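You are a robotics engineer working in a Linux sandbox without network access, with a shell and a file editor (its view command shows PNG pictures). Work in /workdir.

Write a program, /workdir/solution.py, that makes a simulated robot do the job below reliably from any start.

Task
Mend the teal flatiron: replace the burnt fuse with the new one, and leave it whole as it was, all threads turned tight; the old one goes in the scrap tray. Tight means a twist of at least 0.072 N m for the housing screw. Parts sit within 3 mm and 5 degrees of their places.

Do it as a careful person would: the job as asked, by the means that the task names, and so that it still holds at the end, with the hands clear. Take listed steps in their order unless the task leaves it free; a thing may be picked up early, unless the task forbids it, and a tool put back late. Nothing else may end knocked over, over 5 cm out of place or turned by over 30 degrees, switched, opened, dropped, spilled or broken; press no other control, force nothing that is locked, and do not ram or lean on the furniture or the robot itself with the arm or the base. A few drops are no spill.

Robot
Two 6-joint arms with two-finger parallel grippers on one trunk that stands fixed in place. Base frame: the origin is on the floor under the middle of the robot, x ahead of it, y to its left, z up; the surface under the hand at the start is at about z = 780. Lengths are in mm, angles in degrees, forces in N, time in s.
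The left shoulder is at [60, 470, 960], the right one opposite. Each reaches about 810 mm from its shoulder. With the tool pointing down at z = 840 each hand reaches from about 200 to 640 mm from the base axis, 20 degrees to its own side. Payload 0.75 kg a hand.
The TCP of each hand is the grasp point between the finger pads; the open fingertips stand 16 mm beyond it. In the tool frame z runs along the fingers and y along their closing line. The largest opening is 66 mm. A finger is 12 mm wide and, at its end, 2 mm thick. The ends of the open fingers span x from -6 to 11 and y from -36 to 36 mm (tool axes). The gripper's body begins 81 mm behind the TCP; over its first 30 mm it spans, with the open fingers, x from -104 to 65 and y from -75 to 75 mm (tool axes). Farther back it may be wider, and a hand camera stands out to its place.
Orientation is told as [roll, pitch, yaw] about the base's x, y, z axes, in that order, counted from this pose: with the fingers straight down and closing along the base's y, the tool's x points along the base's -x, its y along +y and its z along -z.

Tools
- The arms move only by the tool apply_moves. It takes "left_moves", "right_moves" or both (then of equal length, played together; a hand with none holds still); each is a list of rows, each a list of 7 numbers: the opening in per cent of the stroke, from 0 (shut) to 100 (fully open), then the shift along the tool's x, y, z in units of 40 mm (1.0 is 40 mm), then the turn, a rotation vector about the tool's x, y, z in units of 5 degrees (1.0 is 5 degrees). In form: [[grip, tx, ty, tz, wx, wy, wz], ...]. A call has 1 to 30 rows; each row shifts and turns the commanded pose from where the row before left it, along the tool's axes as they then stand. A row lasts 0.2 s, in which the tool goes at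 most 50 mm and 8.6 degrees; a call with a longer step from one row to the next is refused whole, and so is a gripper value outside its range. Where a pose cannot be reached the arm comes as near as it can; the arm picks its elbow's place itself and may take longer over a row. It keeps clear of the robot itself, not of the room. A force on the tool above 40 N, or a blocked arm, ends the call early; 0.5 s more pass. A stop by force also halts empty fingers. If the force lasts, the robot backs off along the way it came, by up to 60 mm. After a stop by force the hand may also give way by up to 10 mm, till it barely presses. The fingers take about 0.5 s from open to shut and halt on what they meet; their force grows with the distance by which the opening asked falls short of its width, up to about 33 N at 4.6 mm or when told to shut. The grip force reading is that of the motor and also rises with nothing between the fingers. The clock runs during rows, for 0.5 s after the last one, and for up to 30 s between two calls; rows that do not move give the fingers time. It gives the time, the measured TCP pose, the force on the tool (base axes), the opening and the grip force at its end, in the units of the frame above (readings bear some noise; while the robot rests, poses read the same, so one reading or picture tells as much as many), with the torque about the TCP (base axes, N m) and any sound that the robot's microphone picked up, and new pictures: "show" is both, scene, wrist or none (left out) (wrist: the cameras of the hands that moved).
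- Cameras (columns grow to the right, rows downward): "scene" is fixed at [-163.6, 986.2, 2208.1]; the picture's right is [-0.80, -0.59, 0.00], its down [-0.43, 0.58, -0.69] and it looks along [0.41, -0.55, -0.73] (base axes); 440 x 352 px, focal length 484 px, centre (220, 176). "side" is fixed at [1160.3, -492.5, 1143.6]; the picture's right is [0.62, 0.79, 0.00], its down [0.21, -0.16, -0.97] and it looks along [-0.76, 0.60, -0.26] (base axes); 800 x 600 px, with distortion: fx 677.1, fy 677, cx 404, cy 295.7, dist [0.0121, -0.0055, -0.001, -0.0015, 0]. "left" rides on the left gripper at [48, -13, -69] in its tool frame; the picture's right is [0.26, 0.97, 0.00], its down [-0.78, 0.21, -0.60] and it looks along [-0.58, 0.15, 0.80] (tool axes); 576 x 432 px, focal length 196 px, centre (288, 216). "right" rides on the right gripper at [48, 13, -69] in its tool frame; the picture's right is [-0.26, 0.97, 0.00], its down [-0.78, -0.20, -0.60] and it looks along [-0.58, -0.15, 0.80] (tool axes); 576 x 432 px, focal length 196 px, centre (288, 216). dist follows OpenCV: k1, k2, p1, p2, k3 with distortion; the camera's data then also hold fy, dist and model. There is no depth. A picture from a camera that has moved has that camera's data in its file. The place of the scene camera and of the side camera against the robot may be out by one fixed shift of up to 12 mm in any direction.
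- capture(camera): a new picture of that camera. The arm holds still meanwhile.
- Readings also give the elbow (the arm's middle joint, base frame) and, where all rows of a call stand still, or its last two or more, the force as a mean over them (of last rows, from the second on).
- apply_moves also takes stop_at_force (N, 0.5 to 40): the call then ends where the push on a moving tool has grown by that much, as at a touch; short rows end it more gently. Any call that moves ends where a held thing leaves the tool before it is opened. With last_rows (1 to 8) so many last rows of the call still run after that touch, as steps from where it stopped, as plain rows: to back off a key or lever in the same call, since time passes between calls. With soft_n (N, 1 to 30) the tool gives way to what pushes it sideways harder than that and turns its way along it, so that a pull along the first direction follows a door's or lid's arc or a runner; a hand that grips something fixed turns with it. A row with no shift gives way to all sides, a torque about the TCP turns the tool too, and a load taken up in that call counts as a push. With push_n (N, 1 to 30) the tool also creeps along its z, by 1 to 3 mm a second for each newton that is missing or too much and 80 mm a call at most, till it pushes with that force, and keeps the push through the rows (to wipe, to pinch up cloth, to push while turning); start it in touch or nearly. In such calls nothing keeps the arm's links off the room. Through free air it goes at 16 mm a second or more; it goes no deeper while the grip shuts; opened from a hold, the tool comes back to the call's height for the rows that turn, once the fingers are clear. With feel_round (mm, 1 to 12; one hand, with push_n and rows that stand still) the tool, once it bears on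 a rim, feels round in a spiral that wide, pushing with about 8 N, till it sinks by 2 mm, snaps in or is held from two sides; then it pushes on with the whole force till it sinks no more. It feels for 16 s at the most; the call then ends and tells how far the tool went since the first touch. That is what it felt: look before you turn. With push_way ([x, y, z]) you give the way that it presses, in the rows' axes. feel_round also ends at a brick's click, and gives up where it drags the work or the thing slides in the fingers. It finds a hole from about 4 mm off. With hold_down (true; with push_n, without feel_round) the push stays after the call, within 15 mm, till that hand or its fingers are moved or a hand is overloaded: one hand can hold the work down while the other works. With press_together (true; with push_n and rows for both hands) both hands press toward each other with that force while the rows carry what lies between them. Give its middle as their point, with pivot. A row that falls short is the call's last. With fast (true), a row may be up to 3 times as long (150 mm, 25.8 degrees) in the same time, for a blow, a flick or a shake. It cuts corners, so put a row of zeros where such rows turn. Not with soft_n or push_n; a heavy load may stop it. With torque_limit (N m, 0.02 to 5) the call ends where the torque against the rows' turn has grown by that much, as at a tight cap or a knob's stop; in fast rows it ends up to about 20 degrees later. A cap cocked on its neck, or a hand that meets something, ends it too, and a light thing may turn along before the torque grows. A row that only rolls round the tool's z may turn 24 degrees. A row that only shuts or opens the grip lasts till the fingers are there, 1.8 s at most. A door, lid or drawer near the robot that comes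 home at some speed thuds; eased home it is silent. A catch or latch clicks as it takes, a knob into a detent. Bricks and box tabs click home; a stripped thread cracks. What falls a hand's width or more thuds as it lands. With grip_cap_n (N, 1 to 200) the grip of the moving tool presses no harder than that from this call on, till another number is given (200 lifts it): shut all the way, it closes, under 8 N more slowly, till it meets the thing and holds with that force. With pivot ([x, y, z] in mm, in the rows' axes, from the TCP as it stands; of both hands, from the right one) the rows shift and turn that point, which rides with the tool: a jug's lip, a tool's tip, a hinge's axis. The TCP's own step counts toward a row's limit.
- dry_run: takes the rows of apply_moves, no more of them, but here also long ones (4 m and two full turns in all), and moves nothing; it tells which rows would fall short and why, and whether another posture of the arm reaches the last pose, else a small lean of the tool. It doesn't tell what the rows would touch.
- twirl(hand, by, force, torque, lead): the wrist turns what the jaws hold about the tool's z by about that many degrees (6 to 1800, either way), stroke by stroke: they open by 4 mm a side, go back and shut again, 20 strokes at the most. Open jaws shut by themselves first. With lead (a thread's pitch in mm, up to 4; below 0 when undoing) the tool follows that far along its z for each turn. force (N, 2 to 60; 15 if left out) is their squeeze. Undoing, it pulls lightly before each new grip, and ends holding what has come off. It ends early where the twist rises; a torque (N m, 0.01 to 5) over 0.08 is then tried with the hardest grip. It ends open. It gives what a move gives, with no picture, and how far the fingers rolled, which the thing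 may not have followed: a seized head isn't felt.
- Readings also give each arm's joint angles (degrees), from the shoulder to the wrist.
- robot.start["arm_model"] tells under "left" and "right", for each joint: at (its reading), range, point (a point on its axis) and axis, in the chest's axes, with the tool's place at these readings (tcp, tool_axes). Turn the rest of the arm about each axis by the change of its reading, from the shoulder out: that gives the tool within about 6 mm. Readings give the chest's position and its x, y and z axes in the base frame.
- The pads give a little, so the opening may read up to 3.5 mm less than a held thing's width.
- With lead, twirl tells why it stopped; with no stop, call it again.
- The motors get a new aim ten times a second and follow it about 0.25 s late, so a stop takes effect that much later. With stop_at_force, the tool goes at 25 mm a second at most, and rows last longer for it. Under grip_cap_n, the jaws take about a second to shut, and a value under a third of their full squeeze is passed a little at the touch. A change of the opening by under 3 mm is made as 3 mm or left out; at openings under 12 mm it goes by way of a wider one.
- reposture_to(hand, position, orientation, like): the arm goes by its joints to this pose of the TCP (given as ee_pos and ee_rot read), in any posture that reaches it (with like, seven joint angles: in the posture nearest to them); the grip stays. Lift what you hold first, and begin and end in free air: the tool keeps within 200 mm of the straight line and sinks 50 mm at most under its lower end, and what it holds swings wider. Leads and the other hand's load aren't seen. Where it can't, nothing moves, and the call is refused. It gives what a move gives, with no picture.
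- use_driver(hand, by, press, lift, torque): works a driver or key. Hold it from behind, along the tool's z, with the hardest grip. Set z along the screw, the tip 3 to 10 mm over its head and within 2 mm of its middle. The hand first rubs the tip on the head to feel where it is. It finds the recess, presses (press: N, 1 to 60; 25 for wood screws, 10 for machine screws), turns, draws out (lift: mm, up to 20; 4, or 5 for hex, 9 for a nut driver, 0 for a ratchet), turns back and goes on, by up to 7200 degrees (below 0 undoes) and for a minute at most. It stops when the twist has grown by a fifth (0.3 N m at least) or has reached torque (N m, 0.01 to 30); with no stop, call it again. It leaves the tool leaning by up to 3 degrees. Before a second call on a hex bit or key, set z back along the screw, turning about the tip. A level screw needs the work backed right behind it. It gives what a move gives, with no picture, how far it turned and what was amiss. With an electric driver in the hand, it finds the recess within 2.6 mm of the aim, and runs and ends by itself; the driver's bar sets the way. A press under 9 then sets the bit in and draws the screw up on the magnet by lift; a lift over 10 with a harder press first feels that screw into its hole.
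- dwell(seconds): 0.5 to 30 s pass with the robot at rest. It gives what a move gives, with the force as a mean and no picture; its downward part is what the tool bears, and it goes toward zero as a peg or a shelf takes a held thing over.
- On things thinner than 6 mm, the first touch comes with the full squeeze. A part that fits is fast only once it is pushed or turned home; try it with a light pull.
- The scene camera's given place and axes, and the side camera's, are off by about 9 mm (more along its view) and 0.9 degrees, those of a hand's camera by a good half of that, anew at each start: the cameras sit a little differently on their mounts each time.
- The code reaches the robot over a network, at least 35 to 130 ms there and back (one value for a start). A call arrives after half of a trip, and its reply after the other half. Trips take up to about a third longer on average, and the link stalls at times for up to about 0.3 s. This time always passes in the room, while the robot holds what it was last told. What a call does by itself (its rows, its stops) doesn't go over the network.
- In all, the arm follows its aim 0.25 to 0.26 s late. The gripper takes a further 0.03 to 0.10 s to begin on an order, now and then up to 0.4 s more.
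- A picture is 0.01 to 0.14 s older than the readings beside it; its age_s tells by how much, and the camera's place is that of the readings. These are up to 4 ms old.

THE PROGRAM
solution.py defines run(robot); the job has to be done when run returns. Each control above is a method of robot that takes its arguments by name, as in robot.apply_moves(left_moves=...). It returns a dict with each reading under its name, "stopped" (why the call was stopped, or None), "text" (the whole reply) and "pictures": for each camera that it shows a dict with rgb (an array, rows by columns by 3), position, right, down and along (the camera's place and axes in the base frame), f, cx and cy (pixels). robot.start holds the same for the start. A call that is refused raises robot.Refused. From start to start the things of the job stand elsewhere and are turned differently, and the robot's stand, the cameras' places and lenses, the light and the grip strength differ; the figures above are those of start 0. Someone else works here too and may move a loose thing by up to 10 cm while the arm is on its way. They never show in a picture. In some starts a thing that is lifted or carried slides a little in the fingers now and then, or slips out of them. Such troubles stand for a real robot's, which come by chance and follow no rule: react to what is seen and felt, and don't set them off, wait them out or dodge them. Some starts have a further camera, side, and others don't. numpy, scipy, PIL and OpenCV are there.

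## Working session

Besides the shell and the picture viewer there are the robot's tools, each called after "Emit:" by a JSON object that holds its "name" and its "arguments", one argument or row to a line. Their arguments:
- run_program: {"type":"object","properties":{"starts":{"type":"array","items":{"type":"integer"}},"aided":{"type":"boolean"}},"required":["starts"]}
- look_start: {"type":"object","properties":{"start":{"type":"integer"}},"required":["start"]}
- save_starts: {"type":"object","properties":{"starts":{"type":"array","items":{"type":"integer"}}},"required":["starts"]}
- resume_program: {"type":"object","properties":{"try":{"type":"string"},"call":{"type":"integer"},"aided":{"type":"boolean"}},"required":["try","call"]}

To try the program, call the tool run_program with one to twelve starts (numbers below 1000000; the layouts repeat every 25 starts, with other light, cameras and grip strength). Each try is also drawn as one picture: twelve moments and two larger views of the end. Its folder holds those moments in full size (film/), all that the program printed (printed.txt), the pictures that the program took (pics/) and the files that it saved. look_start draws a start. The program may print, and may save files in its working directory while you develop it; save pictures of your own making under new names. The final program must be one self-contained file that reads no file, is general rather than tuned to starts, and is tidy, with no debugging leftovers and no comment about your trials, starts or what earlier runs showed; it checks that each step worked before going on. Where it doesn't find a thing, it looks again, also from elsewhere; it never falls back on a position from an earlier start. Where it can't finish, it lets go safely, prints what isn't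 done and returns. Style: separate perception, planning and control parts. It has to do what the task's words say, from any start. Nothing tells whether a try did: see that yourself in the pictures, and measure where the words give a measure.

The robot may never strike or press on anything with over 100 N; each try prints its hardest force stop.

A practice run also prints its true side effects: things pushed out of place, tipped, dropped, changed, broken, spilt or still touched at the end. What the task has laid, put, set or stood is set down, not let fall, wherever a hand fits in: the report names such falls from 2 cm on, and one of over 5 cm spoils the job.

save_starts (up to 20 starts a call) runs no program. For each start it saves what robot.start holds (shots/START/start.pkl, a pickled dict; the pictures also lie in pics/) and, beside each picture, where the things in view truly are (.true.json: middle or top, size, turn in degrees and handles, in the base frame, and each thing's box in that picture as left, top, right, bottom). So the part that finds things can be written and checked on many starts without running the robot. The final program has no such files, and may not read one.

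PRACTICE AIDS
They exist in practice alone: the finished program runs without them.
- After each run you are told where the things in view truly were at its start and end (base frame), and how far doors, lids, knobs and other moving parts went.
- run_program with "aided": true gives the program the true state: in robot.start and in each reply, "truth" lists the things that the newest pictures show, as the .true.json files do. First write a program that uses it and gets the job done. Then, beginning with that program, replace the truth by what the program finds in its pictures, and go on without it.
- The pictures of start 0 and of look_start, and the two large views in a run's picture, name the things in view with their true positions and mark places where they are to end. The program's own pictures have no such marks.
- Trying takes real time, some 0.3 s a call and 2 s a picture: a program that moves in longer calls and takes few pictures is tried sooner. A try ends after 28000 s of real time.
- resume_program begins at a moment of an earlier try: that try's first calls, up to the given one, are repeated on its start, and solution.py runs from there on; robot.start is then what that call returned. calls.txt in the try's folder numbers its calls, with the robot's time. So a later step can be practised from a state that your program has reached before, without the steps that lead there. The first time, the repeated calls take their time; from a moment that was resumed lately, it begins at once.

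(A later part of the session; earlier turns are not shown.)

```bash
cd /workdir; cat dev/mock.py; cat dev/trace.py; cat dev/mk2.sh dev/build.sh dev/allplans.sh
```

```text
"""kinematic mock: python3 dev/mock.py START [until] -> mock/START/log.txt"""
import sys,os,pickle,json,glob
os.environ['OMP_NUM_THREADS']='1'; os.environ['OPENBLAS_NUM_THREADS']='1'
N=int(sys.argv[1]); os.makedirs('/workdir/mock/%d'%N,exist_ok=True); os.chdir('/workdir/mock/%d'%N)
for _f in sorted(glob.glob('/workdir/src/*.py'))+['/workdir/dev/trace.py']+os.environ.get('EXTRA','').split(): exec(compile(open(_f).read(),_f,'exec'))
cv2.setNumThreads(1)
rng=np.random.default_rng(N)
EVENTS=[a for a in sys.argv[2:] if ':' in a]
_UNTIL=next((a for a in sys.argv[2:] if ':' not in a),None)
class MArm: pass
class Mock:
    class Refused(Exception): pass
    def __init__(s):
        st=pickle.load(open('/workdir/shots/%d/start.pkl'%(N%25),'rb')); s.t=0
        T={}
        for c in ('scene','left','right','side'):
            f='/workdir/shots/%d/pics/000_%s.true.json'%(N%25,c)
            if os.path.exists(f):
                for t in json.load(open(f))['things']: T.setdefault(t['name'],t)
        X,Y,_=T['black skirt']['centre']; s.iron=frame((X,Y,792),turn([0,0,90])); s.home=s.iron.copy()
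        s.parts=iron_parts(); s.seated={k:k!='new fuse' for k in s.parts}
        def lay(th,t): return frame((t['centre'][0],t['centre'][1],792),turn([0,0,t['yaw']]))@frame(-np.r_[th.middle[:2],th.foot])
        f=s.parts['new fuse']; f.pose=lay(f,T['new fuse'])
        s.tray=Thing([TRAY],np.eye(4)); s.tray.pose=lay(s.tray,T['scrap tray'])
        s.extra=[Thing([Shape(Solid((40,40,44),box((-100,0),16,(0,31))),Solid(STEEL,box((0,100),3,(5,11))))],np.eye(4)),Thing([Shape(Solid(BROWN,box((-30,30),18,(0,8))))],np.eye(4))]
        s.extra[0].pose=lay(s.extra[0],T.get('cross screwdriver',{'centre':(X-55,Y-280),'yaw':-90})); s.extra[1].pose=lay(s.extra[1],{'centre':(X+130,Y-198),'yaw':90})
        s.table=Thing([Shape(Solid((40,45,65),box((-900,900),(-600,400),(-30,-12))))],s.home)
        s.out={'rear':0.0,'nose':0.0}; s.held=None; s.arms={}; s.sounds=[]; s.needle_in=True; s.worst={}
        for side in('left','right'):
            a=MArm(); a.side=side; a.chain=Chain(st['arm_model'][side],np.array([0,0,960.]))
            a.q=a.chain.joints_of(st[side+'_joint angles']); a.cmd=a.chain.forward(a.q); p=a.pic=st['pictures'][side]
            cam=frame(p['position'],Rotation.from_matrix(np.array([p['right'],p['down'],p['along']]).T).as_matrix())
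            a.cal=Calibration(a.chain,inverse(pose_of_reading(st[side+'_ee_pos'],st[side+'_ee_rot']))@cam); a.cal.values=rng.normal(size=21)*Calibration.SPREAD*.7
            a.gap=a.opening=66.; a.fz=0; a.on=None; a.free=a.q.copy(); s.arms[side]=a
        s.start=dict(st); s.start.update(s.reply())
    def reply(s,stopped=None):
        r={'stopped':stopped,'time_s':round(s.t,1),'text':''.join('heard: %s\n'%x for x in s.sounds)}; s.sounds=[]
        for k,a in s.arms.items():
            p=a.chain.forward(a.q); j=np.zeros(7); j[Chain.USED]=a.q*a.chain.signs
            r.update({k+'_ee_pos':p[:3,3].round(1).tolist(),k+'_ee_rot':Rotation.from_matrix(p[:3,:3]@TOOL_DOWN).as_euler('xyz',degrees=True).round(1).tolist(),k+'_joint angles':j.round(1).tolist(),
                k+'_force':(rng.normal(size=3)*.6+(0,0,a.fz)).round(1).tolist(),k+'_ft_torque':[0,0,0],k+'_finger_gap':round(a.gap,1),k+'_finger_force':0.})
        return r
    def body(s):
        return Thing([SOLEPLATE]+[p.shapes[0] for k,p in s.parts.items() if s.seated[k] and (k!='needle' or s.seated['housing'])],s.iron)
    def things(s):
        h=s.parts['housing']; top=s.iron if s.seated['housing'] else h.pose
        return [s.body(),s.tray,*s.extra]+[p for k,p in s.parts.items() if not s.seated[k]]+([] if s.seated['housing'] else [Thing([NEEDLE],top)])+[Thing([HEADS[e]],raised(top,np.clip(o/360*.8,0,5))) for e,o in s.out.items()]
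    def capture(s,camera):
        a=s.arms[camera]; v=View(a.pic,a.cal,a.q,a.gap); px=v.pixel_grid(1)
        d,c,l,o=cast(v.eye,v.rays(px),s.things()+v.fingers+[Thing([BOARD],s.home),s.table]); c=c*l[:,None]; c[o<0]=170
        im=cv2.GaussianBlur(c.reshape(576,432,3).transpose(1,0,2).astype(np.float32),(0,0),.6)*(1.05,1,.93)+rng.normal(size=(432,576,3))*2
        s.t+=.1; truth=[{'name':'soleplate','centre':apply(s.iron,(0,0,0)).round(1).tolist(),'yaw':round(heading(s.iron),1),'tilt':0}]+[{'name':k,'centre':p.place.round(1).tolist(),'yaw':round(heading(p.pose),1),'tilt':0} for k,p in s.parts.items() if not s.seated[k]]
        return {'pictures':{camera:dict(a.pic,rgb=im.clip(0,255).astype(np.uint8))},'truth':truth}
    def support(s,part,pose):
        """height of the part's origin at which it bears, and the seat if it is that"""
        for seat in part.seats(s.iron):
            d=np.linalg.norm((apply(pose,part.middle)-apply(seat,part.middle))[:2]); yaw=abs(offset(pose,seat)[5])
            if d<5 and yaw<20 or d<14 and part.size>50 and yaw<20:
                ok=(d<1.2 and yaw<(4 if part.size<50 else 1.2)) or s.inside
                s.inside=ok and pose[2,3]<seat[2,3]+part.gates[0].height-.2
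                return (seat[2,3],seat) if ok else (seat[2,3]+part.gates[0].height,None)
        s.inside=False
        return 792-part.foot+(TRAY_FLOOR if np.linalg.norm((apply(pose,part.middle)-s.tray.place)[:2])<45 else 0),None
    def step(s,a):
        if a.chain.stretch(a.cmd)>a.chain.upper+a.chain.fore-.2: log('MOCK unreachable command',a.chain.stretch(a.cmd))
        c=a.chain.solve(a.cmd); c[5]=a.q[5]+wrap(c[5]-a.q[5]); neg=Arm.LEADS[1].copy(); neg[1]+=Arm.SHOULDER_LOAD*np.hypot(*(a.cmd[:2,3]-a.chain.shoulder[:2]))/500
        if (c<a.chain.low).any() or (c>a.chain.high).any(): log('MOCK joint limit',c)
        n=rng.normal(size=6)*Arm.JUMP*.5; before=a.cal.tool(a.q)
        a.free=np.where(c-a.free>Arm.LEADS[0],c-Arm.LEADS[0]+abs(n),np.where(c-a.free<neg,c-neg-abs(n),a.free)); tool=a.cal.tool(a.free); depth=0
        tip=apply(inverse(s.iron)@tool,TIP_CORNERS); mid=tip.mean(0)
        if s.held and s.held[0] is a:
            _,part,g=s.held; pose=tool@g; z,seat=s.support(part,pose); depth=z-pose[2,3]
        elif s.seated['housing']:
            if any(np.hypot(mid[0]-x,mid[1])<12 for x in SCREWS.values()): depth=DECK-tip[:,2].min()
            if -80<mid[0]<10 and abs(mid[1])<9 and a.gap<10: depth=HANDLE_TOP-tip[:,2].min()
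            if np.hypot(mid[0]-NEEDLE_X,mid[1])<6 and a.gap<15: depth=NEEDLE.high[2]+2*(not s.needle_in)-tip[:,2].min()
        a.fz=1.6*max(depth,0); a.q=a.cal.joints(raised(tool,depth)) if depth>0 else a.free.copy(); tool=a.cal.tool(a.q)
        if s.held and s.held[0] is a: part.pose=tool@g
        if a.on in s.out: s.out[a.on]=np.clip(s.out[a.on]-turn_of(before[:3,:3].T@tool[:3,:3])[2]*.8,-13,6.2*360)
        if a.opening>a.gap:
            a.on=None; a.gap=a.opening
            if s.held and s.held[0] is a:
                s.held=None; z,seat=s.support(part,part.pose); log('MOCK release',part.name,'fall %.1f'%(part.pose[2,3]-z),'seated' if seat is not None else '')
                if seat is not None: s.seated[part.name]=True
                else: part.pose=frame(np.r_[part.place[:2],z+part.foot],turn([0,0,heading(part.pose)]))@frame(-np.r_[part.middle[:2],part.foot])
        elif a.opening<a.gap and a.on is None:
            a.gap=a.opening
            for e,x in SCREWS.items():
                if s.seated['housing'] and np.hypot(mid[0]-x,mid[1])<4 and tip[:,2].min()<DECK+3+s.out[e]/450 and a.opening<7.5: a.on=e; a.gap=7.5
            for k,p in s.parts.items():
                pose=s.iron if s.seated[k] else p.pose
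                for h in p.holds:
                    d=apply(inverse(tool)@pose,h.touch)-(PAD_X,0,h.depth); across=abs((inverse(pose)@tool)[1,1])>.7
                    if a.on is None and np.linalg.norm(d)<5 and a.opening<h.width and (across==(h.headings[0]==0) or k=='needle'):
                        log('MOCK grasp',k,d); a.on=k; a.gap=h.width
                        if k=='needle': s.needle_in=False; s.sounds.append('pop'); continue
                        if k=='housing' and min(s.out.values())<6.19*360: log('MOCK screws not free',s.out)
                        s.sounds+=['pop']*(s.seated[k] and k in('heel rest','burnt fuse')); s.inside=s.seated[k]; s.seated[k]=False; p.pose=pose; s.held=a,p,inverse(tool)@pose@frame(rng.normal(size=3)*.3*(not s.inside))
        load=[s.held[1]] if s.held and s.held[0] is a and not s.inside else []
        obst=[t for t in s.things() if not(s.held and t is s.held[1]) and t.shapes[0] not in HEADS.values()]
        key=tuple((tool[:3,3]//8).tolist())
        if key not in s.worst:
            c=s.worst[key]=clearance(hand_of(tool,a.gap),obst,3); c2=clearance(load,[t for t in obst if t.shapes!=[NEEDLE]],3)
            if c<-2.5 or c2<-2.5 and a.fz==0: log('MOCK overlap hand %.1f load %.1f at'%(c,c2),tool[:3,3])
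    def apply_moves(s,left_moves=None,right_moves=None,push_n=None,**k):
        a=s.arms['left' if left_moves else 'right']; rows=np.array(left_moves or right_moves); assert 1<=len(rows)<=30
        for r in rows:
            assert 0<=r[0]<=100.0001 and np.linalg.norm(r[1:4])*40<=50 and np.linalg.norm(r[4:])*5<=(24 if not r[1:6].any() else 8.6),r
            a.opening=r[0]*.66; a.cmd=a.cmd@frame(r[1:4]*40,turn(r[4:]*5)); s.step(a); s.t+=.2
        if push_n and a.fz>0:
            if s.held and s.inside and s.held[1].snap and push_n>=s.held[1].snap: s.sounds.append('snap')
            if not s.held and not s.needle_in: s.needle_in=True; s.sounds.append('snap')
        s.t+=.6
        if k.get('torque_limit') and a.on in s.out and s.out[a.on]<-5: a.cmd=a.chain.forward(a.q); return s.reply('the torque grew')
        return s.reply()
    def reposture_to(s,hand,position,orientation,like):
        a=s.arms[hand]; a.cmd=pose_of_reading(position,orientation); s.step(a); s.t+=.8; return s.reply()
M=Mock(); _SAVE_PICS=True
run(M)
log('MOCK end',M.seated,M.out,'needle',M.needle_in,'old fuse from tray',M.parts['burnt fuse'].place-M.tray.place)


# ---- development trace (not part of the final program) ----
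import re, pickle, builtins, time, traceback, os, copy
np.set_printoptions(precision=1, suppress=True, linewidth=220)
_logf = open('log.txt', 'w'); _D = [0]; _J = [None]; _N = [0]; _CALLS = [0]; _T = [0.0]
def log(*a): builtins.print('%6.1f %4d' % (_T[0], _CALLS[0]), ' ' * _D[0] + ' '.join(str(x) for x in a), file=_logf, flush=True)
def _p(pose):
    return '%s y%.1f t%.1f' % (pose[:3, 3], heading(pose), np.degrees(np.arccos(min(abs(pose[2, 2]), 1))))
def _s(a):
    if isinstance(a, Arm): return a.side
    if isinstance(a, Part): return a.name
    if isinstance(a, Thing): return 'iron' if SOLEPLATE in a.shapes else 'tray' if TRAY in a.shapes else 'thing'
    if isinstance(a, Grip): return 'grip(%s lean %s w %s hd %.0f)' % (a.arm.side, a.lean, a.hold.width, heading(a.pose))
    if isinstance(a, Move): return 'move(%s -> %s)' % (_s(a.grip), _p(a.pose))
    if isinstance(a, Stance): return 'stance(%s %s lean %s to %s sw %s)' % (a.arm.side, *a[1:])
    if isinstance(a, View): return 'v%d' % getattr(a, 'n', -1)
    if isinstance(a, np.ndarray) and a.shape == (4, 4): return _p(a)
    if isinstance(a, (list, tuple)): return '[' + ','.join(_s(x) for x in a[:4]) + ('..' if len(a) > 4 else '') + ']'
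    if isinstance(a, (float, np.floating)): return '%.2f' % a
    return str(a)
def _wrap(cls, name, after=None, before=True):
    f = getattr(cls, name, None)
    if f is None: return
    def g(self, *a, **k):
        if before: log('>' + name, *map(_s, a))
        _D[0] += 1; t = time.process_time()
        try: r = f(self, *a, **k)
        finally: _D[0] -= 1
        if after:
            x = after(self, a, r); t = time.process_time() - t
            log('<' + name, x, '(cpu %.1f)' % t if t > 1.5 else '')
        return r
    setattr(cls, name, g)
def _arm(A, T=None):
    o = A.reply
    return '%s %s F%s tz %.3f gap %.1f' % (A.pose[:3, 3], '' if T is None else 'e%s' % offset(T, A.pose), A.force, np.dot(o[A.side + '_ft_torque'], A.pose[:3, 2]), A.gap)
_take = Arm.take; _SEEN = {}
def _take2(self, reply):
    _take(self, reply); _T[0] = reply['time_s']
    x = [l for l in reply['text'].splitlines() if 'heard' in l]
    for l in reply['text'].splitlines():
        key = re.sub(r'[-0-9., \[\]]+', '#', l)[:60]; _SEEN[key] = _SEEN.get(key, 0) + 1
        if not re.match(r'(time_s|left_|right_|chest|truth|heard)', l) and _SEEN[key] < 6: log('TEXT', l[:260])
    if x or reply['stopped']: log('!!', x, (reply['stopped'] or '')[:160], 'F', self.force)
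Arm.take = _take2
_CENTRES = {'skirt': (0, 0, 26), 'tank': (-15, 0, 42.5), 'housing': (-1, 0, 82), 'heel rest': (-117, 0, 64), 'soleplate': (-15, 0, 30), 'new fuse': (-72, 0, 19.5), 'burnt fuse': (-72, 0, 19.5)}
class _Counted:
    def __init__(self, robot): self._r = robot; self.start = robot.start; self.Refused = robot.Refused; self.last = None
    def __getattr__(self, n):
        f = getattr(self._r, n)
        def g(*a, **k):
            if time.time() - _W > _LIMIT: raise _Done()
            _CALLS[0] += 1; r = f(*a, **k); self.last = r; return r
        return g
_view = Arm.view
VIEWS = []
def _shapes(thing): return [next((n for n, v in globals().items() if v is s), None) or next('HEADS.' + e for e, v in HEADS.items() if v is s) for s in thing.shapes]
def _view2(self):
    v = _view(self); v.n = _N[0]; _N[0] += 1
    truth = self.robot.last.get('truth') or []; J = _J[0]
    d = dict(side=self.side, q=self.q.copy(), gap=self.gap, values=self.calibration.values.copy(), mount=self.calibration.mount, gains=self.gains.copy(), truth=truth,
             pic={k: x for k, x in self.picture.items() if k != 'rgb'}, iron=(_shapes(J.iron), J.iron.pose.copy()), board=J.bench.board.pose.copy(),
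             loose=[(t.name, _shapes(t), t.pose.copy()) for t in J.bench.loose], held=J.held and J.held.name, t=_T[0], call=_CALLS[0])
    VIEWS.append(d); pickle.dump((self.robot.start['arm_model'], VIEWS), open('views.pkl', 'wb'))
    if _SAVE_PICS: cv2.imwrite('v%03d.png' % v.n, self.picture['rgb'][..., ::-1])
    out = []
    for t in truth:
        key = next((k for k in ('soleplate', 'screw', 'needle') if k in t['name'] and 'driver' not in t['name']), None) or next((p.name for p in J.bench.loose if p.name in t['name']), None)
        if key and 'centre' in t and _LAST.get((key, round(t['centre'][1] / 60))) != (t['centre'], t.get('yaw'), t.get('tilt')):
            _LAST[key, round(t['centre'][1] / 60)] = (t['centre'], t.get('yaw'), t.get('tilt')); out.append('%s %s y%s t%s' % (key, [round(x) for x in t['centre']], t.get('yaw'), t.get('tilt')))
    log('VIEW', v.n, self.side, '| '.join(out))
    return v
_LIMIT = 5400; _W = time.time(); _LAST = {}; _SAVE_PICS = False
Arm.view = _view2
_Sighting = Bench.sighting
def _sighting(self, thing, views, spread, pose=None, **o):
    s = _Sighting(self, thing, views, spread, pose, **o); ref = thing.pose if pose is None else pose
    if not _QUIET[0]: log('sight', _s(thing), 'q%.2f n%d' % (s.quality, s.count), 'd', np.r_[apply(s.pose, thing.middle) - apply(ref, thing.middle), offset(ref, s.pose)[3:]], 'sd', s.doubt)
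    return s
Bench.sighting = _sighting; _QUIET = [0]
_seek = Bench.seek
def _seek2(self, thing, *a, **k):
    _QUIET[0] += 1
    try: r = _seek(self, thing, *a, **k)
    finally: _QUIET[0] -= 1
    log('seek', _s(thing), r, *( (thing.place, 'y%.1f' % heading(thing.pose)) if r else ())); return r
Bench.seek = _seek2
for _n in 'search pick set_down release insert stand_over turn_screw lost close_on bring draw_out stand_up'.split(): _wrap(Job, _n)
_wrap(Job, 'travel', lambda s, a, r: _s(a[0]) + ' ' + _arm(a[0], a[1]), False)
_wrap(Job, 'locate', lambda s, a, r: '%s %s %s' % (_s(a[0]), a[0].place, _p(a[0].pose)), False)
_wrap(Job, 'calibrate', lambda s, a, r: '%s %s iron %s board %s' % (a[0].side, a[0].calibration.values, _p(s.iron.pose), _p(s.bench.board.pose)))
_wrap(Job, 'ready', lambda s, a, r: _arm(a[0].arm, a[1]), False)
_wrap(Job, 'needle_hangs', lambda s, a, r: r, False)
_wrap(Arm, 'thread', lambda s, a, r: '%s focus e%s' % (_arm(s, a[0]), -s.error(a[0], a[1])), False)
for _n in ('stands_out', 'resists'): _wrap(Job, _n, lambda s, a, r: '%s %s turned %.2f' % (a[1:], r, s.out[a[0].end]), False)
_wrap(Job, 'pick', lambda s, a, r: _arm(a[1].arm), False)
_wrap(Job, 'back_off', lambda s, a, r: _arm(a[0]), False)
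for _n in ('parking', 'carry', 'stance'): _wrap(Planner, _n, lambda s, a, r: _s(r), False)
_wrap(Arm, 'settle', lambda s, a, r: _arm(s, a[0]) + (' focus e%s' % -s.error(a[0], a[4]) if len(a) > 4 else ''), False)
_wrap(Arm, 'sink', lambda s, a, r: _s(r) + ' ' + _arm(s, a[0]), False)
for _n in ('grip', 'press', 'strokes', 'shift'): _wrap(Arm, _n, lambda s, a, r: _s(a) + ' ' + _arm(s), False)
_fh = find_head
def find_head(view, place, *a):
    r = _fh(view, place, *a); log('head', r if r is None else (r - place)[:2], 'in tool', r if r is None else apply(inverse(view.tool), r)); return r
_resync = Arm.resync
def _resync2(self):
    q, c, p = self.q.copy(), self.command.copy(), self.pose; _resync(self); d = offset(p, self.pose)
    if np.abs(d).max() > 1.5 or np.abs(c - self.idle).max() > 2.5 or (c == self.command).all(): log('resync', self.side, 'lead was', c - q, 'moved', d, 'REFUSED' * bool((c == self.command).all()))
Arm.resync = _resync2
_wrap(Job, 'weigh_up', lambda s, a, r: '%s F%s' % (offset(s._g0, s.grip.pose), s.grip.arm.force), False); _wu = Job.weigh_up
def _wu2(self): self._g0 = self.grip.pose; return _wu(self)
Job.weigh_up = _wu2
_cand = candidates
def candidates(*a, **k):
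    r = _cand(*a, **k)
    if not _QUIET[0]: log('cands', ['%.2f %s' % (s, apply(p, a[1].middle)[:2].round()) for s, p in r])
    return r
MOVES = []; _play = Arm.play
def _play2(self, commands, rest=1, **o):
    q0, c0 = self.q.copy(), self.command.copy(); r = _play(self, commands, rest, **o)
    MOVES.append((_CALLS[0], self.side, q0, c0, len(commands), self.q.copy(), self.command.copy(), self.force.copy(), _AIM[0])); _AIM[0] = None
    if len(MOVES) % 20 == 0: pickle.dump(MOVES, open('moves.pkl', 'wb'))
    return r
Arm.play = _play2; _nudge = Arm.nudge; _AIM = [None]
def _nudge2(self, target, *a, **k):
    _AIM[0] = self.calibration.joints(target); return _nudge(self, target, *a, **k)
Arm.nudge = _nudge2
for _c in (Mishap, Stuck):
    def _init(self, *a): Exception.__init__(self, *a); log('**', type(self).__name__, *a)
    _c.__init__ = _init
_steps = Job.steps
class _Done(BaseException): pass
def _steps2(self):
    def one(name, f):
        def g():
            if _UNTIL and _UNTIL in name: raise _Done()
            log('==', name, 'wall %.0f' % (time.time() - _W)); return f()
        return name, g
    return [one(*s) for s in _steps(self)]
Job.steps = _steps2; _UNTIL = None
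def run(robot):
    global _W
    _W = time.time()
    job = _J[0] = Job(_Counted(robot))
    m = re.search(r'start(\d+)', os.getcwd()); job.n = int(m.group(1)) if m else int(sum(robot.start['left_ee_pos']) * 10); log('cwd', os.getcwd(), job.n)
    try: job.run()
    except _Done: pass
    except Exception: log(traceback.format_exc()); print(traceback.format_exc()[-500:])
    log('== end wall %.0f' % (time.time() - _W))
#!/bin/bash
# mock runs, two at a time; prints a digest
cd /workdir; printf '%s\n' "$@" | xargs -P2 -I{} sh -c 'timeout 900 python3 dev/mock.py {} > /tmp/m_$(echo {} | cut -d" " -f1) 2>&1'
for a in "$@"; do n=${a%% *}; echo "--- $a"; cut -c1-200 /tmp/m_$n | tail -8; grep -e '== end' -e '\*\*' -e 'MOCK [oesuj]' mock/$n/log.txt | cut -c1-230 | sed 's/np.float64//g;s/: True//g' | tail -${TAIL:-12}; done
#!/bin/bash
# build.sh [extra dev files...]: solution.py = src/*.py + extras
cd /workdir; cat src/*.py "$@" > solution.py; python3 -m py_compile solution.py && wc -l solution.py
cd /workdir; (timeout 550 python3 dev/plans.py 0 1 2 3 4 5 8 > /tmp/p1 2>&1 &  timeout 550 python3 dev/plans.py 10 12 16 17 22 23 > /tmp/p2 2>&1; wait); cat /tmp/p1 /tmp/p2
```

```bash
cd /workdir; grep -n "== turn the nose" mock/5/log.txt | head; awk '/== turn the nose/{c++} c==1' mock/5/log.txt | cut -c1-200 | grep -v "<grip\|<strokes" | head -90
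```

```text
674:1088.2  673 == turn the nose screw tight wall 173
857:1394.3  851 == turn the nose screw tight wall 201
928:1475.3  919 == turn the nose screw tight wall 212
997:1556.3  987 == turn the nose screw tight wall 224
1068:1635.3 1053 == turn the nose screw tight wall 234
1088.2  673 == turn the nose screw tight wall 173
1088.2  673 >stand_over nose
1088.2  673  <stance stance(left nose lean 16 to 0 sw 22.5) 
1095.5  675   <travel left [358.3 229.5 919.3] e[-0.3 -0.1 -0.4  0.   0.  -0. ] F[ 0.3 -0.1 -0.3] tz 0.000 gap 28.0 
1095.5  676   VIEW 93 left 
1095.5  676   sight iron q0.93 n132 d [-0.   0.   0.2  0.   0.2 -0. ] sd [0.2 0.2 0.5 0.2 0.2 0.2]
1095.5  676  <locate iron [360.5 137.5 863.2] [360.2 145.2 796.5] y91.1 t0.2 
1098.0  679  VIEW 94 left 
1098.0  679  sight iron q0.89 n99 d [-0.2 -0.  -0.  -0.   0.   0. ] sd [0.7 0.2 0.6 0.3 0.4 0.2]
1098.0  679  head [-0.1 -0.1] in tool [-3.8  0.2 25.9]
1098.0  679 >turn_screw stance(left nose lean 16 to 0 sw 22.5) -0.30
1101.1  682   <settle [358.4 229.6 890.7] e[-0.   0.  -0.   0.   0.   0.1] F[-0.6  0.1 -0.1] tz 0.000 gap 15.5 
1110.1  691   <sink [0.07,True] [358.7 229.5 874.8] e[ 0.3 -0.1  0.1  0.1  0.2 -0. ] F[-0.2  0.2  4.4] tz 0.000 gap 15.5 
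1110.1  691  <ready [358.7 229.5 874.8] e[ 0.3 -0.1  0.1  0.1  0.2 -0. ] F[-0.2  0.2  4.4] tz 0.000 gap 15.5 
1117.1  695  VIEW 95 left 
1117.1  695  sight iron q0.93 n57 d [ 0.1 -0.1 -0.   0.  -0.  -0. ] sd [0.8 0.3 0.6 0.4 0.4 0.3]
1117.1  695  head [0.2 0.2] in tool [ 0.4 -0.8 10.5]
1117.1  695   <sink [-0.04,True] [358.2 229.7 874.8] e[-0.5  0.  -0.   0.1  0.4  0.1] F[-0.6  0.4  4.5] tz 0.000 gap 13.5 
1117.1  695  <ready [358.2 229.7 874.8] e[-0.5  0.  -0.   0.1  0.4  0.1] F[-0.6  0.4  4.5] tz 0.000 gap 13.5 
1145.8  703  VIEW 96 left 
1145.8  703  sight iron q0.93 n57 d [-0.3 -0.2 -0.1 -0.   0.  -0. ] sd [0.8 0.3 0.6 0.4 0.4 0.3]
1145.8  703  head [0.2 0.2] in tool [ 0.1 -1.  11.8]
1174.5  711  VIEW 97 left 
1174.5  711  sight iron q0.93 n57 d [-0.2 -0.  -0.1 -0.   0.  -0. ] sd [0.8 0.3 0.6 0.4 0.4 0.3]
1174.5  711  head [-0.1  0.2] in tool [-0.2 -1.2 13.1]
1203.2  719  VIEW 98 left 
1203.2  719  sight iron q0.93 n57 d [ 0.1 -0.3 -0.  -0.  -0.  -0. ] sd [0.8 0.3 0.6 0.4 0.4 0.3]
1203.2  719  head [-0.1  0.2] in tool [-0.3 -1.7 14.5]
1210.3  723  VIEW 99 left 
1210.3  723  sight iron q0.93 n56 d [ 0.2 -0.2 -0.  -0.  -0.   0.1] sd [0.8 0.3 0.6 0.4 0.4 0.3]
1210.3  723  head [-0.1  0.2] in tool [-0.2 -2.1 14.7]
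1212.2  725   <settle [358.6 230.7 879.2] e[ 0.2 -0.3  0.4 -0.1 -0.1  0. ] F[-0.4 -0.2  1.3] tz 0.000 gap 13.5 
1216.2  729   <sink [0.07,True] [358.7 230.8 874.9] e[ 0.3 -0.2  0.1  0.4  0.4 -0.1] F[-0.4 -0.4  5.7] tz 0.000 gap 13.5 
1216.2  729  <ready [358.7 230.8 874.9] e[ 0.3 -0.2  0.1  0.4  0.4 -0.1] F[-0.4 -0.4  5.7] tz 0.000 gap 13.5 
1244.8  737  VIEW 100 left 
1244.8  737  sight iron q0.93 n56 d [ 0.  -0.3  0.  -0.   0.  -0.1] sd [0.8 0.3 0.7 0.4 0.4 0.3]
1244.8  737  head [-0.1  0.2] in tool [ 0.6 -1.6 15.7]
1246.3  738   <sink [-0.01,True] [357.3 231.5 874.8] e[-1.1 -1.  -0.   0.6  0.7 -0.5] F[1.1 0.4 7.5] tz 0.000 gap 13.5 
1246.3  738  <ready [357.3 231.5 874.8] e[-1.1 -1.  -0.   0.6  0.7 -0.5] F[1.1 0.4 7.5] tz 0.000 gap 13.5 
1249.7  741  !! [] the torque grew F [-0.8  0.1  6.3]
1252.5  744  resync left lead was [-0.   0.   0.  -0.3 -0.7  0.1] moved [-1.7  1.  -0.   0.3  0.6 -0. ] 
1256.1  748  resync left lead was [-0.  -1.1 -0.3 -0.1 -0.7  0.2] moved [-2.1  0.9  0.   0.3  0.6  0. ] 
1258.1  750 <resists (1,) False turned -0.54 
1258.1  750 >turn_screw stance(left nose lean 16 to 0 sw 22.5) -1.00
1259.7  752   MOCK overlap hand -3.9 load 3.0 at [345.1 225.  865.3]
1260.5  752   resync left lead was [ 0.  -1.1 -0.3 -0.1 -0.7  0.5] moved [-2.   1.2 -5.3  0.3  0.6  0. ] 
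1261.5  753   <settle [358.6 230.8 879.2] e[ 0.2 -0.2  0.4 -0.1 -0.1  0.1] F[-0.4  0.6 -0. ] tz 0.000 gap 13.5 
1265.5  757   <sink [0.02,True] [358.8 230.9 874.8] e[ 0.4 -0.2  0.   0.3  0.4 -0. ] F[0.7 0.5 4.5] tz 0.000 gap 13.5 
1265.5  757  <ready [358.8 230.9 874.8] e[ 0.4 -0.2  0.   0.3  0.4 -0. ] F[0.7 0.5 4.5] tz 0.000 gap 13.5 
1277.9  762  VIEW 101 left 
1277.9  762  sight iron q0.93 n56 d [ 0.2 -0.1 -0.1 -0.  -0.   0.1] sd [0.7 0.3 0.6 0.4 0.4 0.3]
1277.9  762  head [-0.1  0.2] in tool [ 0.6 -0.9 15.7]
1279.4  763   <sink [0.07,True] [357.9 231.3 874.8] e[-0.5 -1.2  0.1  0.5  0.6 -0.4] F[ 0.4 -0.2  6.6] tz 0.000 gap 13.5 
1279.4  763  <ready [357.9 231.3 874.8] e[-0.5 -1.2  0.1  0.5  0.6 -0.4] F[ 0.4 -0.2  6.6] tz 0.000 gap 13.5 
1282.8  766  !! [] the torque grew F [0.1 0.8 6.7]
1291.2  775 <resists (1,) False turned -1.18 
1291.2  775 >turn_screw stance(left nose lean 16 to 0 sw 22.5) -1.70
1293.6  777   resync left lead was [-0.  -1.1 -0.3 -0.2 -0.6  0.4] moved [-1.7  1.   0.1  0.3  0.5  0.1] 
1294.6  778   <settle [357.8 231.1 878.7] e[-0.6 -0.1 -0.   0.   0.  -0.1] F[-0.3  0.1 -0. ] tz 0.000 gap 13.5 
1298.6  782   <sink [0.10,True] [358.9 231.3 874.9] e[0.5 0.1 0.1 0.4 0.3 0. ] F[-0.3 -0.4  6.3] tz 0.000 gap 13.5 
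1298.6  782  <ready [358.9 231.3 874.9] e[0.5 0.1 0.1 0.4 0.3 0. ] F[-0.3 -0.4  6.3] tz 0.000 gap 13.5 
1311.0  787  VIEW 102 left 
1311.0  787  sight iron q0.93 n56 d [ 0.1 -0.1  0.  -0.  -0.  -0. ] sd [0.7 0.3 0.6 0.4 0.4 0.3]
1311.0  787  head [-0.1  0.2] in tool [ 1.2 -1.4 15.9]
1312.5  788   <sink [0.03,True] [357.7 232.1 874.9] e[-0.7 -0.5  0.   0.6  0.6 -0.2] F[-0.8 -0.   6.5] tz 0.000 gap 13.5 
1312.5  788  <ready [357.7 232.1 874.9] e[-0.7 -0.5  0.   0.6  0.6 -0.2] F[-0.8 -0.   6.5] tz 0.000 gap 13.5 
1315.9  791  !! [] the torque grew F [-0.6  0.3  8. ]
1322.3  798  resync left lead was [-0.  -1.1 -0.3 -0.2 -0.6  0.4] moved [-1.6  1.   0.   0.3  0.5 -0.1] 
1324.3  800 <resists (1,) False turned -1.82 
1324.3  800 >turn_screw stance(left nose lean 16 to 0 sw 22.5) -2.40
1326.7  802   resync left lead was [ 0.  -1.1 -0.3 -0.2 -0.7  0.5] moved [-1.7  1.1 -0.   0.3  0.5  0. ] 
1327.7  803   <settle [357.7 231.  878.7] e[-0.7 -0.2 -0.1 -0.   0.  -0.1] F[-0.9 -0.4  1.3] tz 0.000 gap 13.5 
1330.7  806   <sink [-0.05,True] [358.9 231.2 874.8] e[ 0.5 -0.  -0.1  0.3  0.2 -0.1] F[ 0.2 -0.8  3.5] tz 0.000 gap 13.5 
1330.7  806  <ready [358.9 231.2 874.8] e[ 0.5 -0.  -0.1  0.3  0.2 -0.1] F[ 0.2 -0.8  3.5] tz 0.000 gap 13.5 
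1343.1  811  VIEW 103 left 
1343.1  811  sight iron q0.93 n55 d [ 0.1 -0.2 -0.  -0.  -0.   0. ] sd [0.7 0.3 0.6 0.4 0.4 0.3]
1343.1  811  head [0.2 0.2] in tool [ 0.8 -0.2 15.7]
1344.6  812   <sink [0.05,True] [358.8 231.3 874.8] e[ 0.2 -1.2  0.1  0.3  0.2 -0.3] F[0.7 0.7 3.3] tz 0.000 gap 13.5 
1344.6  812  <ready [358.8 231.3 874.8] e[ 0.2 -1.2  0.1  0.3  0.2 -0.3] F[0.7 0.7 3.3] tz 0.000 gap 13.5 
1348.0  815  !! [] the torque grew F [-0.3  0.   3.3]
1353.4  820  !! [] the torque grew F [-0.6 -0.2  3.8]
1354.2  821 <resists (1,) True turned -2.46 
1354.2  821 >turn_screw stance(left nose lean 16 to 0 sw 22.5) -2.91
1356.0  823   <sink [0.13,True] [357.2 233.  874.9] e[-1.4  0.5  0.1  0.8  0.9 -0.1] F[-0.5 -0.7  8.5] tz 0.000 gap 13.5 
1356.0  823  <ready [357.2 233.  874.9] e[-1.4  0.5  0.1  0.8  0.9 -0.1] F[-0.5 -0.7  8.5] tz 0.000 gap 13.5 
1362.2  826  VIEW 104 left 
1362.2  826  sight iron q0.94 n58 d [-0.3 -0.1 -0.1 -0.   0.   0. ] sd [0.7 0.3 0.7 0.4 0.4 0.3]
1362.2  826  head [-0.1  0.2] in tool [ 2.2 -1.8 16.2]
1362.2  826   <sink [0.14,True] [357.2 233.1 874.9] e[-1.   0.4  0.1  0.7  0.9 -0.1] F[ 0.3 -0.8  7.3] tz 0.000 gap 13.5 
1362.2  826  <ready [357.2 233.1 874.9] e[-1.   0.4  0.1  0.7  0.9 -0.1] F[ 0.3 -0.8  7.3] tz 0.000 gap 13.5 
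```

```bash
cd /workdir; awk '/== undo the rear/{c++} c==1' mock/22/log.txt | cut -c1-200 | head -70
```

```text
 418.4  227 == undo the rear screw wall 111
 418.4  227 >stand_over rear
 418.4  227  <stance stance(right rear lean 38 to 158 sw 14.799999999999999) 
 423.6  229   <travel left [ 309.5  493.8 1079.9] e[-0.5  0.3 -0.1  0.1  0.1 -0. ] F[-0.1 -0.1 -0.9] tz 0.000 gap 13.5 
 431.8  232   <travel right [513.2  75.7 902.4] e[ 0.   0.4  0.1  0.1  0.  -0.1] F[ 0.4  0.  -0. ] tz 0.000 gap 28.0 
 431.8  233   VIEW 38 right 
 431.8  233   sight iron q0.96 n248 d [-0.8 -0.1  0.4  0.2 -0.   0.1] sd [0.3 0.1 0.2 0.1 0.2 0.1]
 431.8  233  <locate iron [512.4 185.1 848.1] [512.1 193.  781.5] y92.2 t0.2 
 434.3  236  VIEW 39 right 
 434.3  236  sight iron q0.96 n190 d [-0.1 -0.   0.4  0.2  0.  -0. ] sd [0.2 0.1 0.2 0.1 0.2 0.1]
 434.3  236  head [-0.1  0.2] in tool [-9.4  0.3 28.6]
 434.3  236 >turn_screw stance(right rear lean 38 to 158 sw 14.799999999999999) 0.25
 437.2  239   <settle [512.2  73.7 873.6] e[ 0.3 -0.1  0.5  0.  -0.  -0.1] F[-0.1  0.4 -0.2] tz 0.000 gap 15.5 
 447.2  249   <sink [0.10,True] [512.2  73.7 857.2] e[ 0.3 -0.1  0.1 -0.4  0.2  0.1] F[0.4 0.6 7.8] tz 0.000 gap 15.5 
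 447.2  249  <ready [512.2  73.7 857.2] e[ 0.3 -0.1  0.1 -0.4  0.2  0.1] F[0.4 0.6 7.8] tz 0.000 gap 15.5 
 452.6  250  <strokes [3,-24.00,13.50,0.00] [512.2  73.7 857.2]  F[ 0.7 -0.1  9.5] tz 0.000 gap 7.5 
 453.4  251  <grip [13.50,1] [512.2  73.7 857.2]  F[ 0.  -0.7  8.6] tz 0.000 gap 13.5 
 453.4  252  VIEW 40 right 
 453.4  252  sight iron q0.95 n130 d [-0.  -0.   0.5  0.2  0.  -0. ] sd [0.2 0.2 0.2 0.1 0.2 0.2]
 453.4  252  head [-0.1  0.2] in tool [ 2.2 -0.1 17.2]
 453.4  252   <sink [-0.05,True] [512.2  73.7 857.2] e[ 0.5 -0.4 -0.  -0.3  0.3  0. ] F[ 0.  -0.7  8.6] tz 0.000 gap 13.5 
 453.4  252  <ready [512.2  73.7 857.2] e[ 0.5 -0.4 -0.  -0.3  0.3  0. ] F[ 0.  -0.7  8.6] tz 0.000 gap 13.5 
 458.9  253  <strokes [3,-24.00,13.50,0.00] [512.2  73.7 857.2]  F[0.1 0.6 8.7] tz 0.000 gap 7.5 
 459.7  254  <grip [13.50,1] [512.2  73.7 857.2]  F[ 0.1 -0.9  8.5] tz 0.000 gap 13.5 
 459.7  255  VIEW 41 right 
 459.7  255  sight iron q0.95 n130 d [ 0.1 -0.2  0.5  0.2  0.   0. ] sd [0.2 0.2 0.2 0.1 0.2 0.2]
 459.7  255  head [0.2 0.2] in tool [ 2.3  0.2 17.2]
 459.7  255   <sink [-0.04,True] [512.2  73.7 857.2] e[ 0.2 -0.4 -0.  -0.3  0.3  0. ] F[ 0.1 -0.9  8.5] tz 0.000 gap 13.5 
 459.7  255  <ready [512.2  73.7 857.2] e[ 0.2 -0.4 -0.  -0.3  0.3  0. ] F[ 0.1 -0.9  8.5] tz 0.000 gap 13.5 
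 465.2  256  <strokes [3,-24.00,13.50,0.00] [512.3  73.7 857.2]  F[0.1 0.8 8. ] tz 0.000 gap 7.5 
 466.0  257  <grip [13.50,1] [512.3  73.7 857.2]  F[-0.1  0.2  7.5] tz 0.000 gap 13.5 
 466.0  258  VIEW 42 right 
 466.0  258  sight iron q0.96 n128 d [-0.2 -0.1  0.5  0.2 -0.   0. ] sd [0.3 0.2 0.2 0.1 0.2 0.2]
 466.0  258  head [ 0.2 -0.1] in tool [ 2.1  0.3 16.9]
 467.3  259   <sink [-0.08,True] [512.3  73.7 857.2] e[ 0.1 -0.2 -0.1 -0.4  0.1  0.3] F[ 0.1 -0.2  8. ] tz 0.000 gap 13.5 
 467.3  259  <ready [512.3  73.7 857.2] e[ 0.1 -0.2 -0.1 -0.4  0.1  0.3] F[ 0.1 -0.2  8. ] tz 0.000 gap 13.5 
 469.3  261  <grip [0,3] [511.7  72.9 857.2]  F[-0.6  0.4  9.7] tz 0.000 gap 7.5 
 471.5  263  <grip [13.50,1] [511.7  72.9 857.2]  F[-0.4  0.   8.5] tz 0.000 gap 13.5 
 474.7  266  <grip [0,3] [511.   71.6 857.4]  F[-0.   0.2 11.5] tz 0.000 gap 7.5 
 476.9  268  <grip [13.50,1] [511.   71.6 857.4]  F[-0.8  0.5 11.5] tz 0.000 gap 13.5 
 476.9  268 <resists (-1,) False turned 0.34 
 476.9  268 >turn_screw stance(right rear lean 38 to 158 sw 14.799999999999999) 7.35
 480.5  272   <settle [512.7  75.9 860.4] e[ 0.1  0.4 -0.9 -0.  -0.  -0. ] F[-0.5 -0.6 -0.2] tz 0.000 gap 13.5 
 483.5  275   <sink [-0.13,True] [512.6  75.1 857.2] e[-0.1 -0.3 -0.1 -0.4  0.2  0. ] F[0.5 1.1 3.7] tz 0.000 gap 13.5 
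 483.5  275  <ready [512.6  75.1 857.2] e[-0.1 -0.3 -0.1 -0.4  0.2  0. ] F[0.5 1.1 3.7] tz 0.000 gap 13.5 
 489.7  277  <strokes [3,-29.60,13.50,5.50] [512.6  75.2 857.2]  F[0.2 0.3 4.2] tz 0.000 gap 7.5 
 495.1  278  <strokes [3,-29.60,13.50,5.50] [512.6  75.2 857.2]  F[-0.4 -0.4  3.6] tz 0.000 gap 7.5 
 500.5  279  <strokes [3,-29.60,13.50,5.50] [512.6  75.2 857.2]  F[0.1 0.4 2.3] tz 0.000 gap 7.5 
 505.9  280  <strokes [3,-29.60,13.50,5.50] [512.6  75.1 857.2]  F[-0.9  0.7  2.2] tz 0.000 gap 7.5 
 511.3  281  <strokes [3,-29.60,13.50,5.50] [512.6  75.2 857.2]  F[-0.1 -0.1  3. ] tz 0.000 gap 7.5 
 512.1  282  <grip [13.50,1] [512.6  75.2 857.2]  F[-0.3  0.4  4.5] tz 0.000 gap 13.5 
 512.1  283  VIEW 43 right 
 512.1  283  sight iron q0.94 n124 d [-0.   0.1  0.5  0.2  0.1 -0.1] sd [0.2 0.2 0.2 0.1 0.2 0.2]
 512.1  283  head [0.2 0.2] in tool [ 1.5  0.3 15.8]
 518.4  285  <strokes [3,-29.60,13.50,5.50] [512.6  75.2 857.2]  F[ 0.8 -0.7  4.3] tz 0.000 gap 7.5 
 523.8  286  <strokes [3,-29.60,13.50,5.50] [512.6  75.1 857.2]  F[1.2 0.4 2. ] tz 0.000 gap 7.5 
 529.2  287  <strokes [3,-29.60,13.50,5.50] [512.6  75.1 857.2]  F[ 0.3 -0.4  4.4] tz 0.000 gap 7.5 
 534.6  288  <strokes [3,-29.60,13.50,5.50] [512.6  75.1 857.2]  F[-0.  -0.1  3.7] tz 0.000 gap 7.5 
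 540.0  289  <strokes [3,-29.60,13.50,5.50] [512.6  75.1 857.2]  F[-0.1 -0.7  4.8] tz 0.000 gap 7.5 
 540.8  290  <grip [13.50,1] [512.6  75.1 857.2]  F[0.6 0.3 3.1] tz 0.000 gap 13.5 
 540.8  291  VIEW 44 right 
 540.8  291  sight iron q0.94 n125 d [-0.2 -0.2  0.4  0.2  0.1  0. ] sd [0.2 0.2 0.2 0.1 0.2 0.2]
 540.8  291  head [0.2 0.2] in tool [ 1.8  0.4 15.3]
 547.1  293  <strokes [3,-29.60,13.50,5.50] [512.6  75.1 857.2]  F[-0.7  0.2  3.6] tz 0.000 gap 7.5 
 552.5  294  <strokes [3,-29.60,13.50,5.50] [512.6  75.2 857.2]  F[-0.1 -1.2  4.3] tz 0.000 gap 7.5 
 557.9  295  <strokes [3,-29.60,13.50,5.50] [512.5  75.1 857.2]  F[-0.4 -0.7  2.7] tz 0.000 gap 7.5 
 558.7  296  <grip [13.50,1] [512.5  75.1 857.2]  F[-0.3 -0.4  3.6] tz 0.000 gap 13.5 
 558.7  297  VIEW 45 right 
 558.7  297  sight iron q0.94 n124 d [-0.3 -0.2  0.5  0.2  0.1  0. ] sd [0.2 0.2 0.2 0.1 0.2 0.2]
 558.7  297  head [0.2 0.2] in tool [ 2.   0.5 15.1]
```

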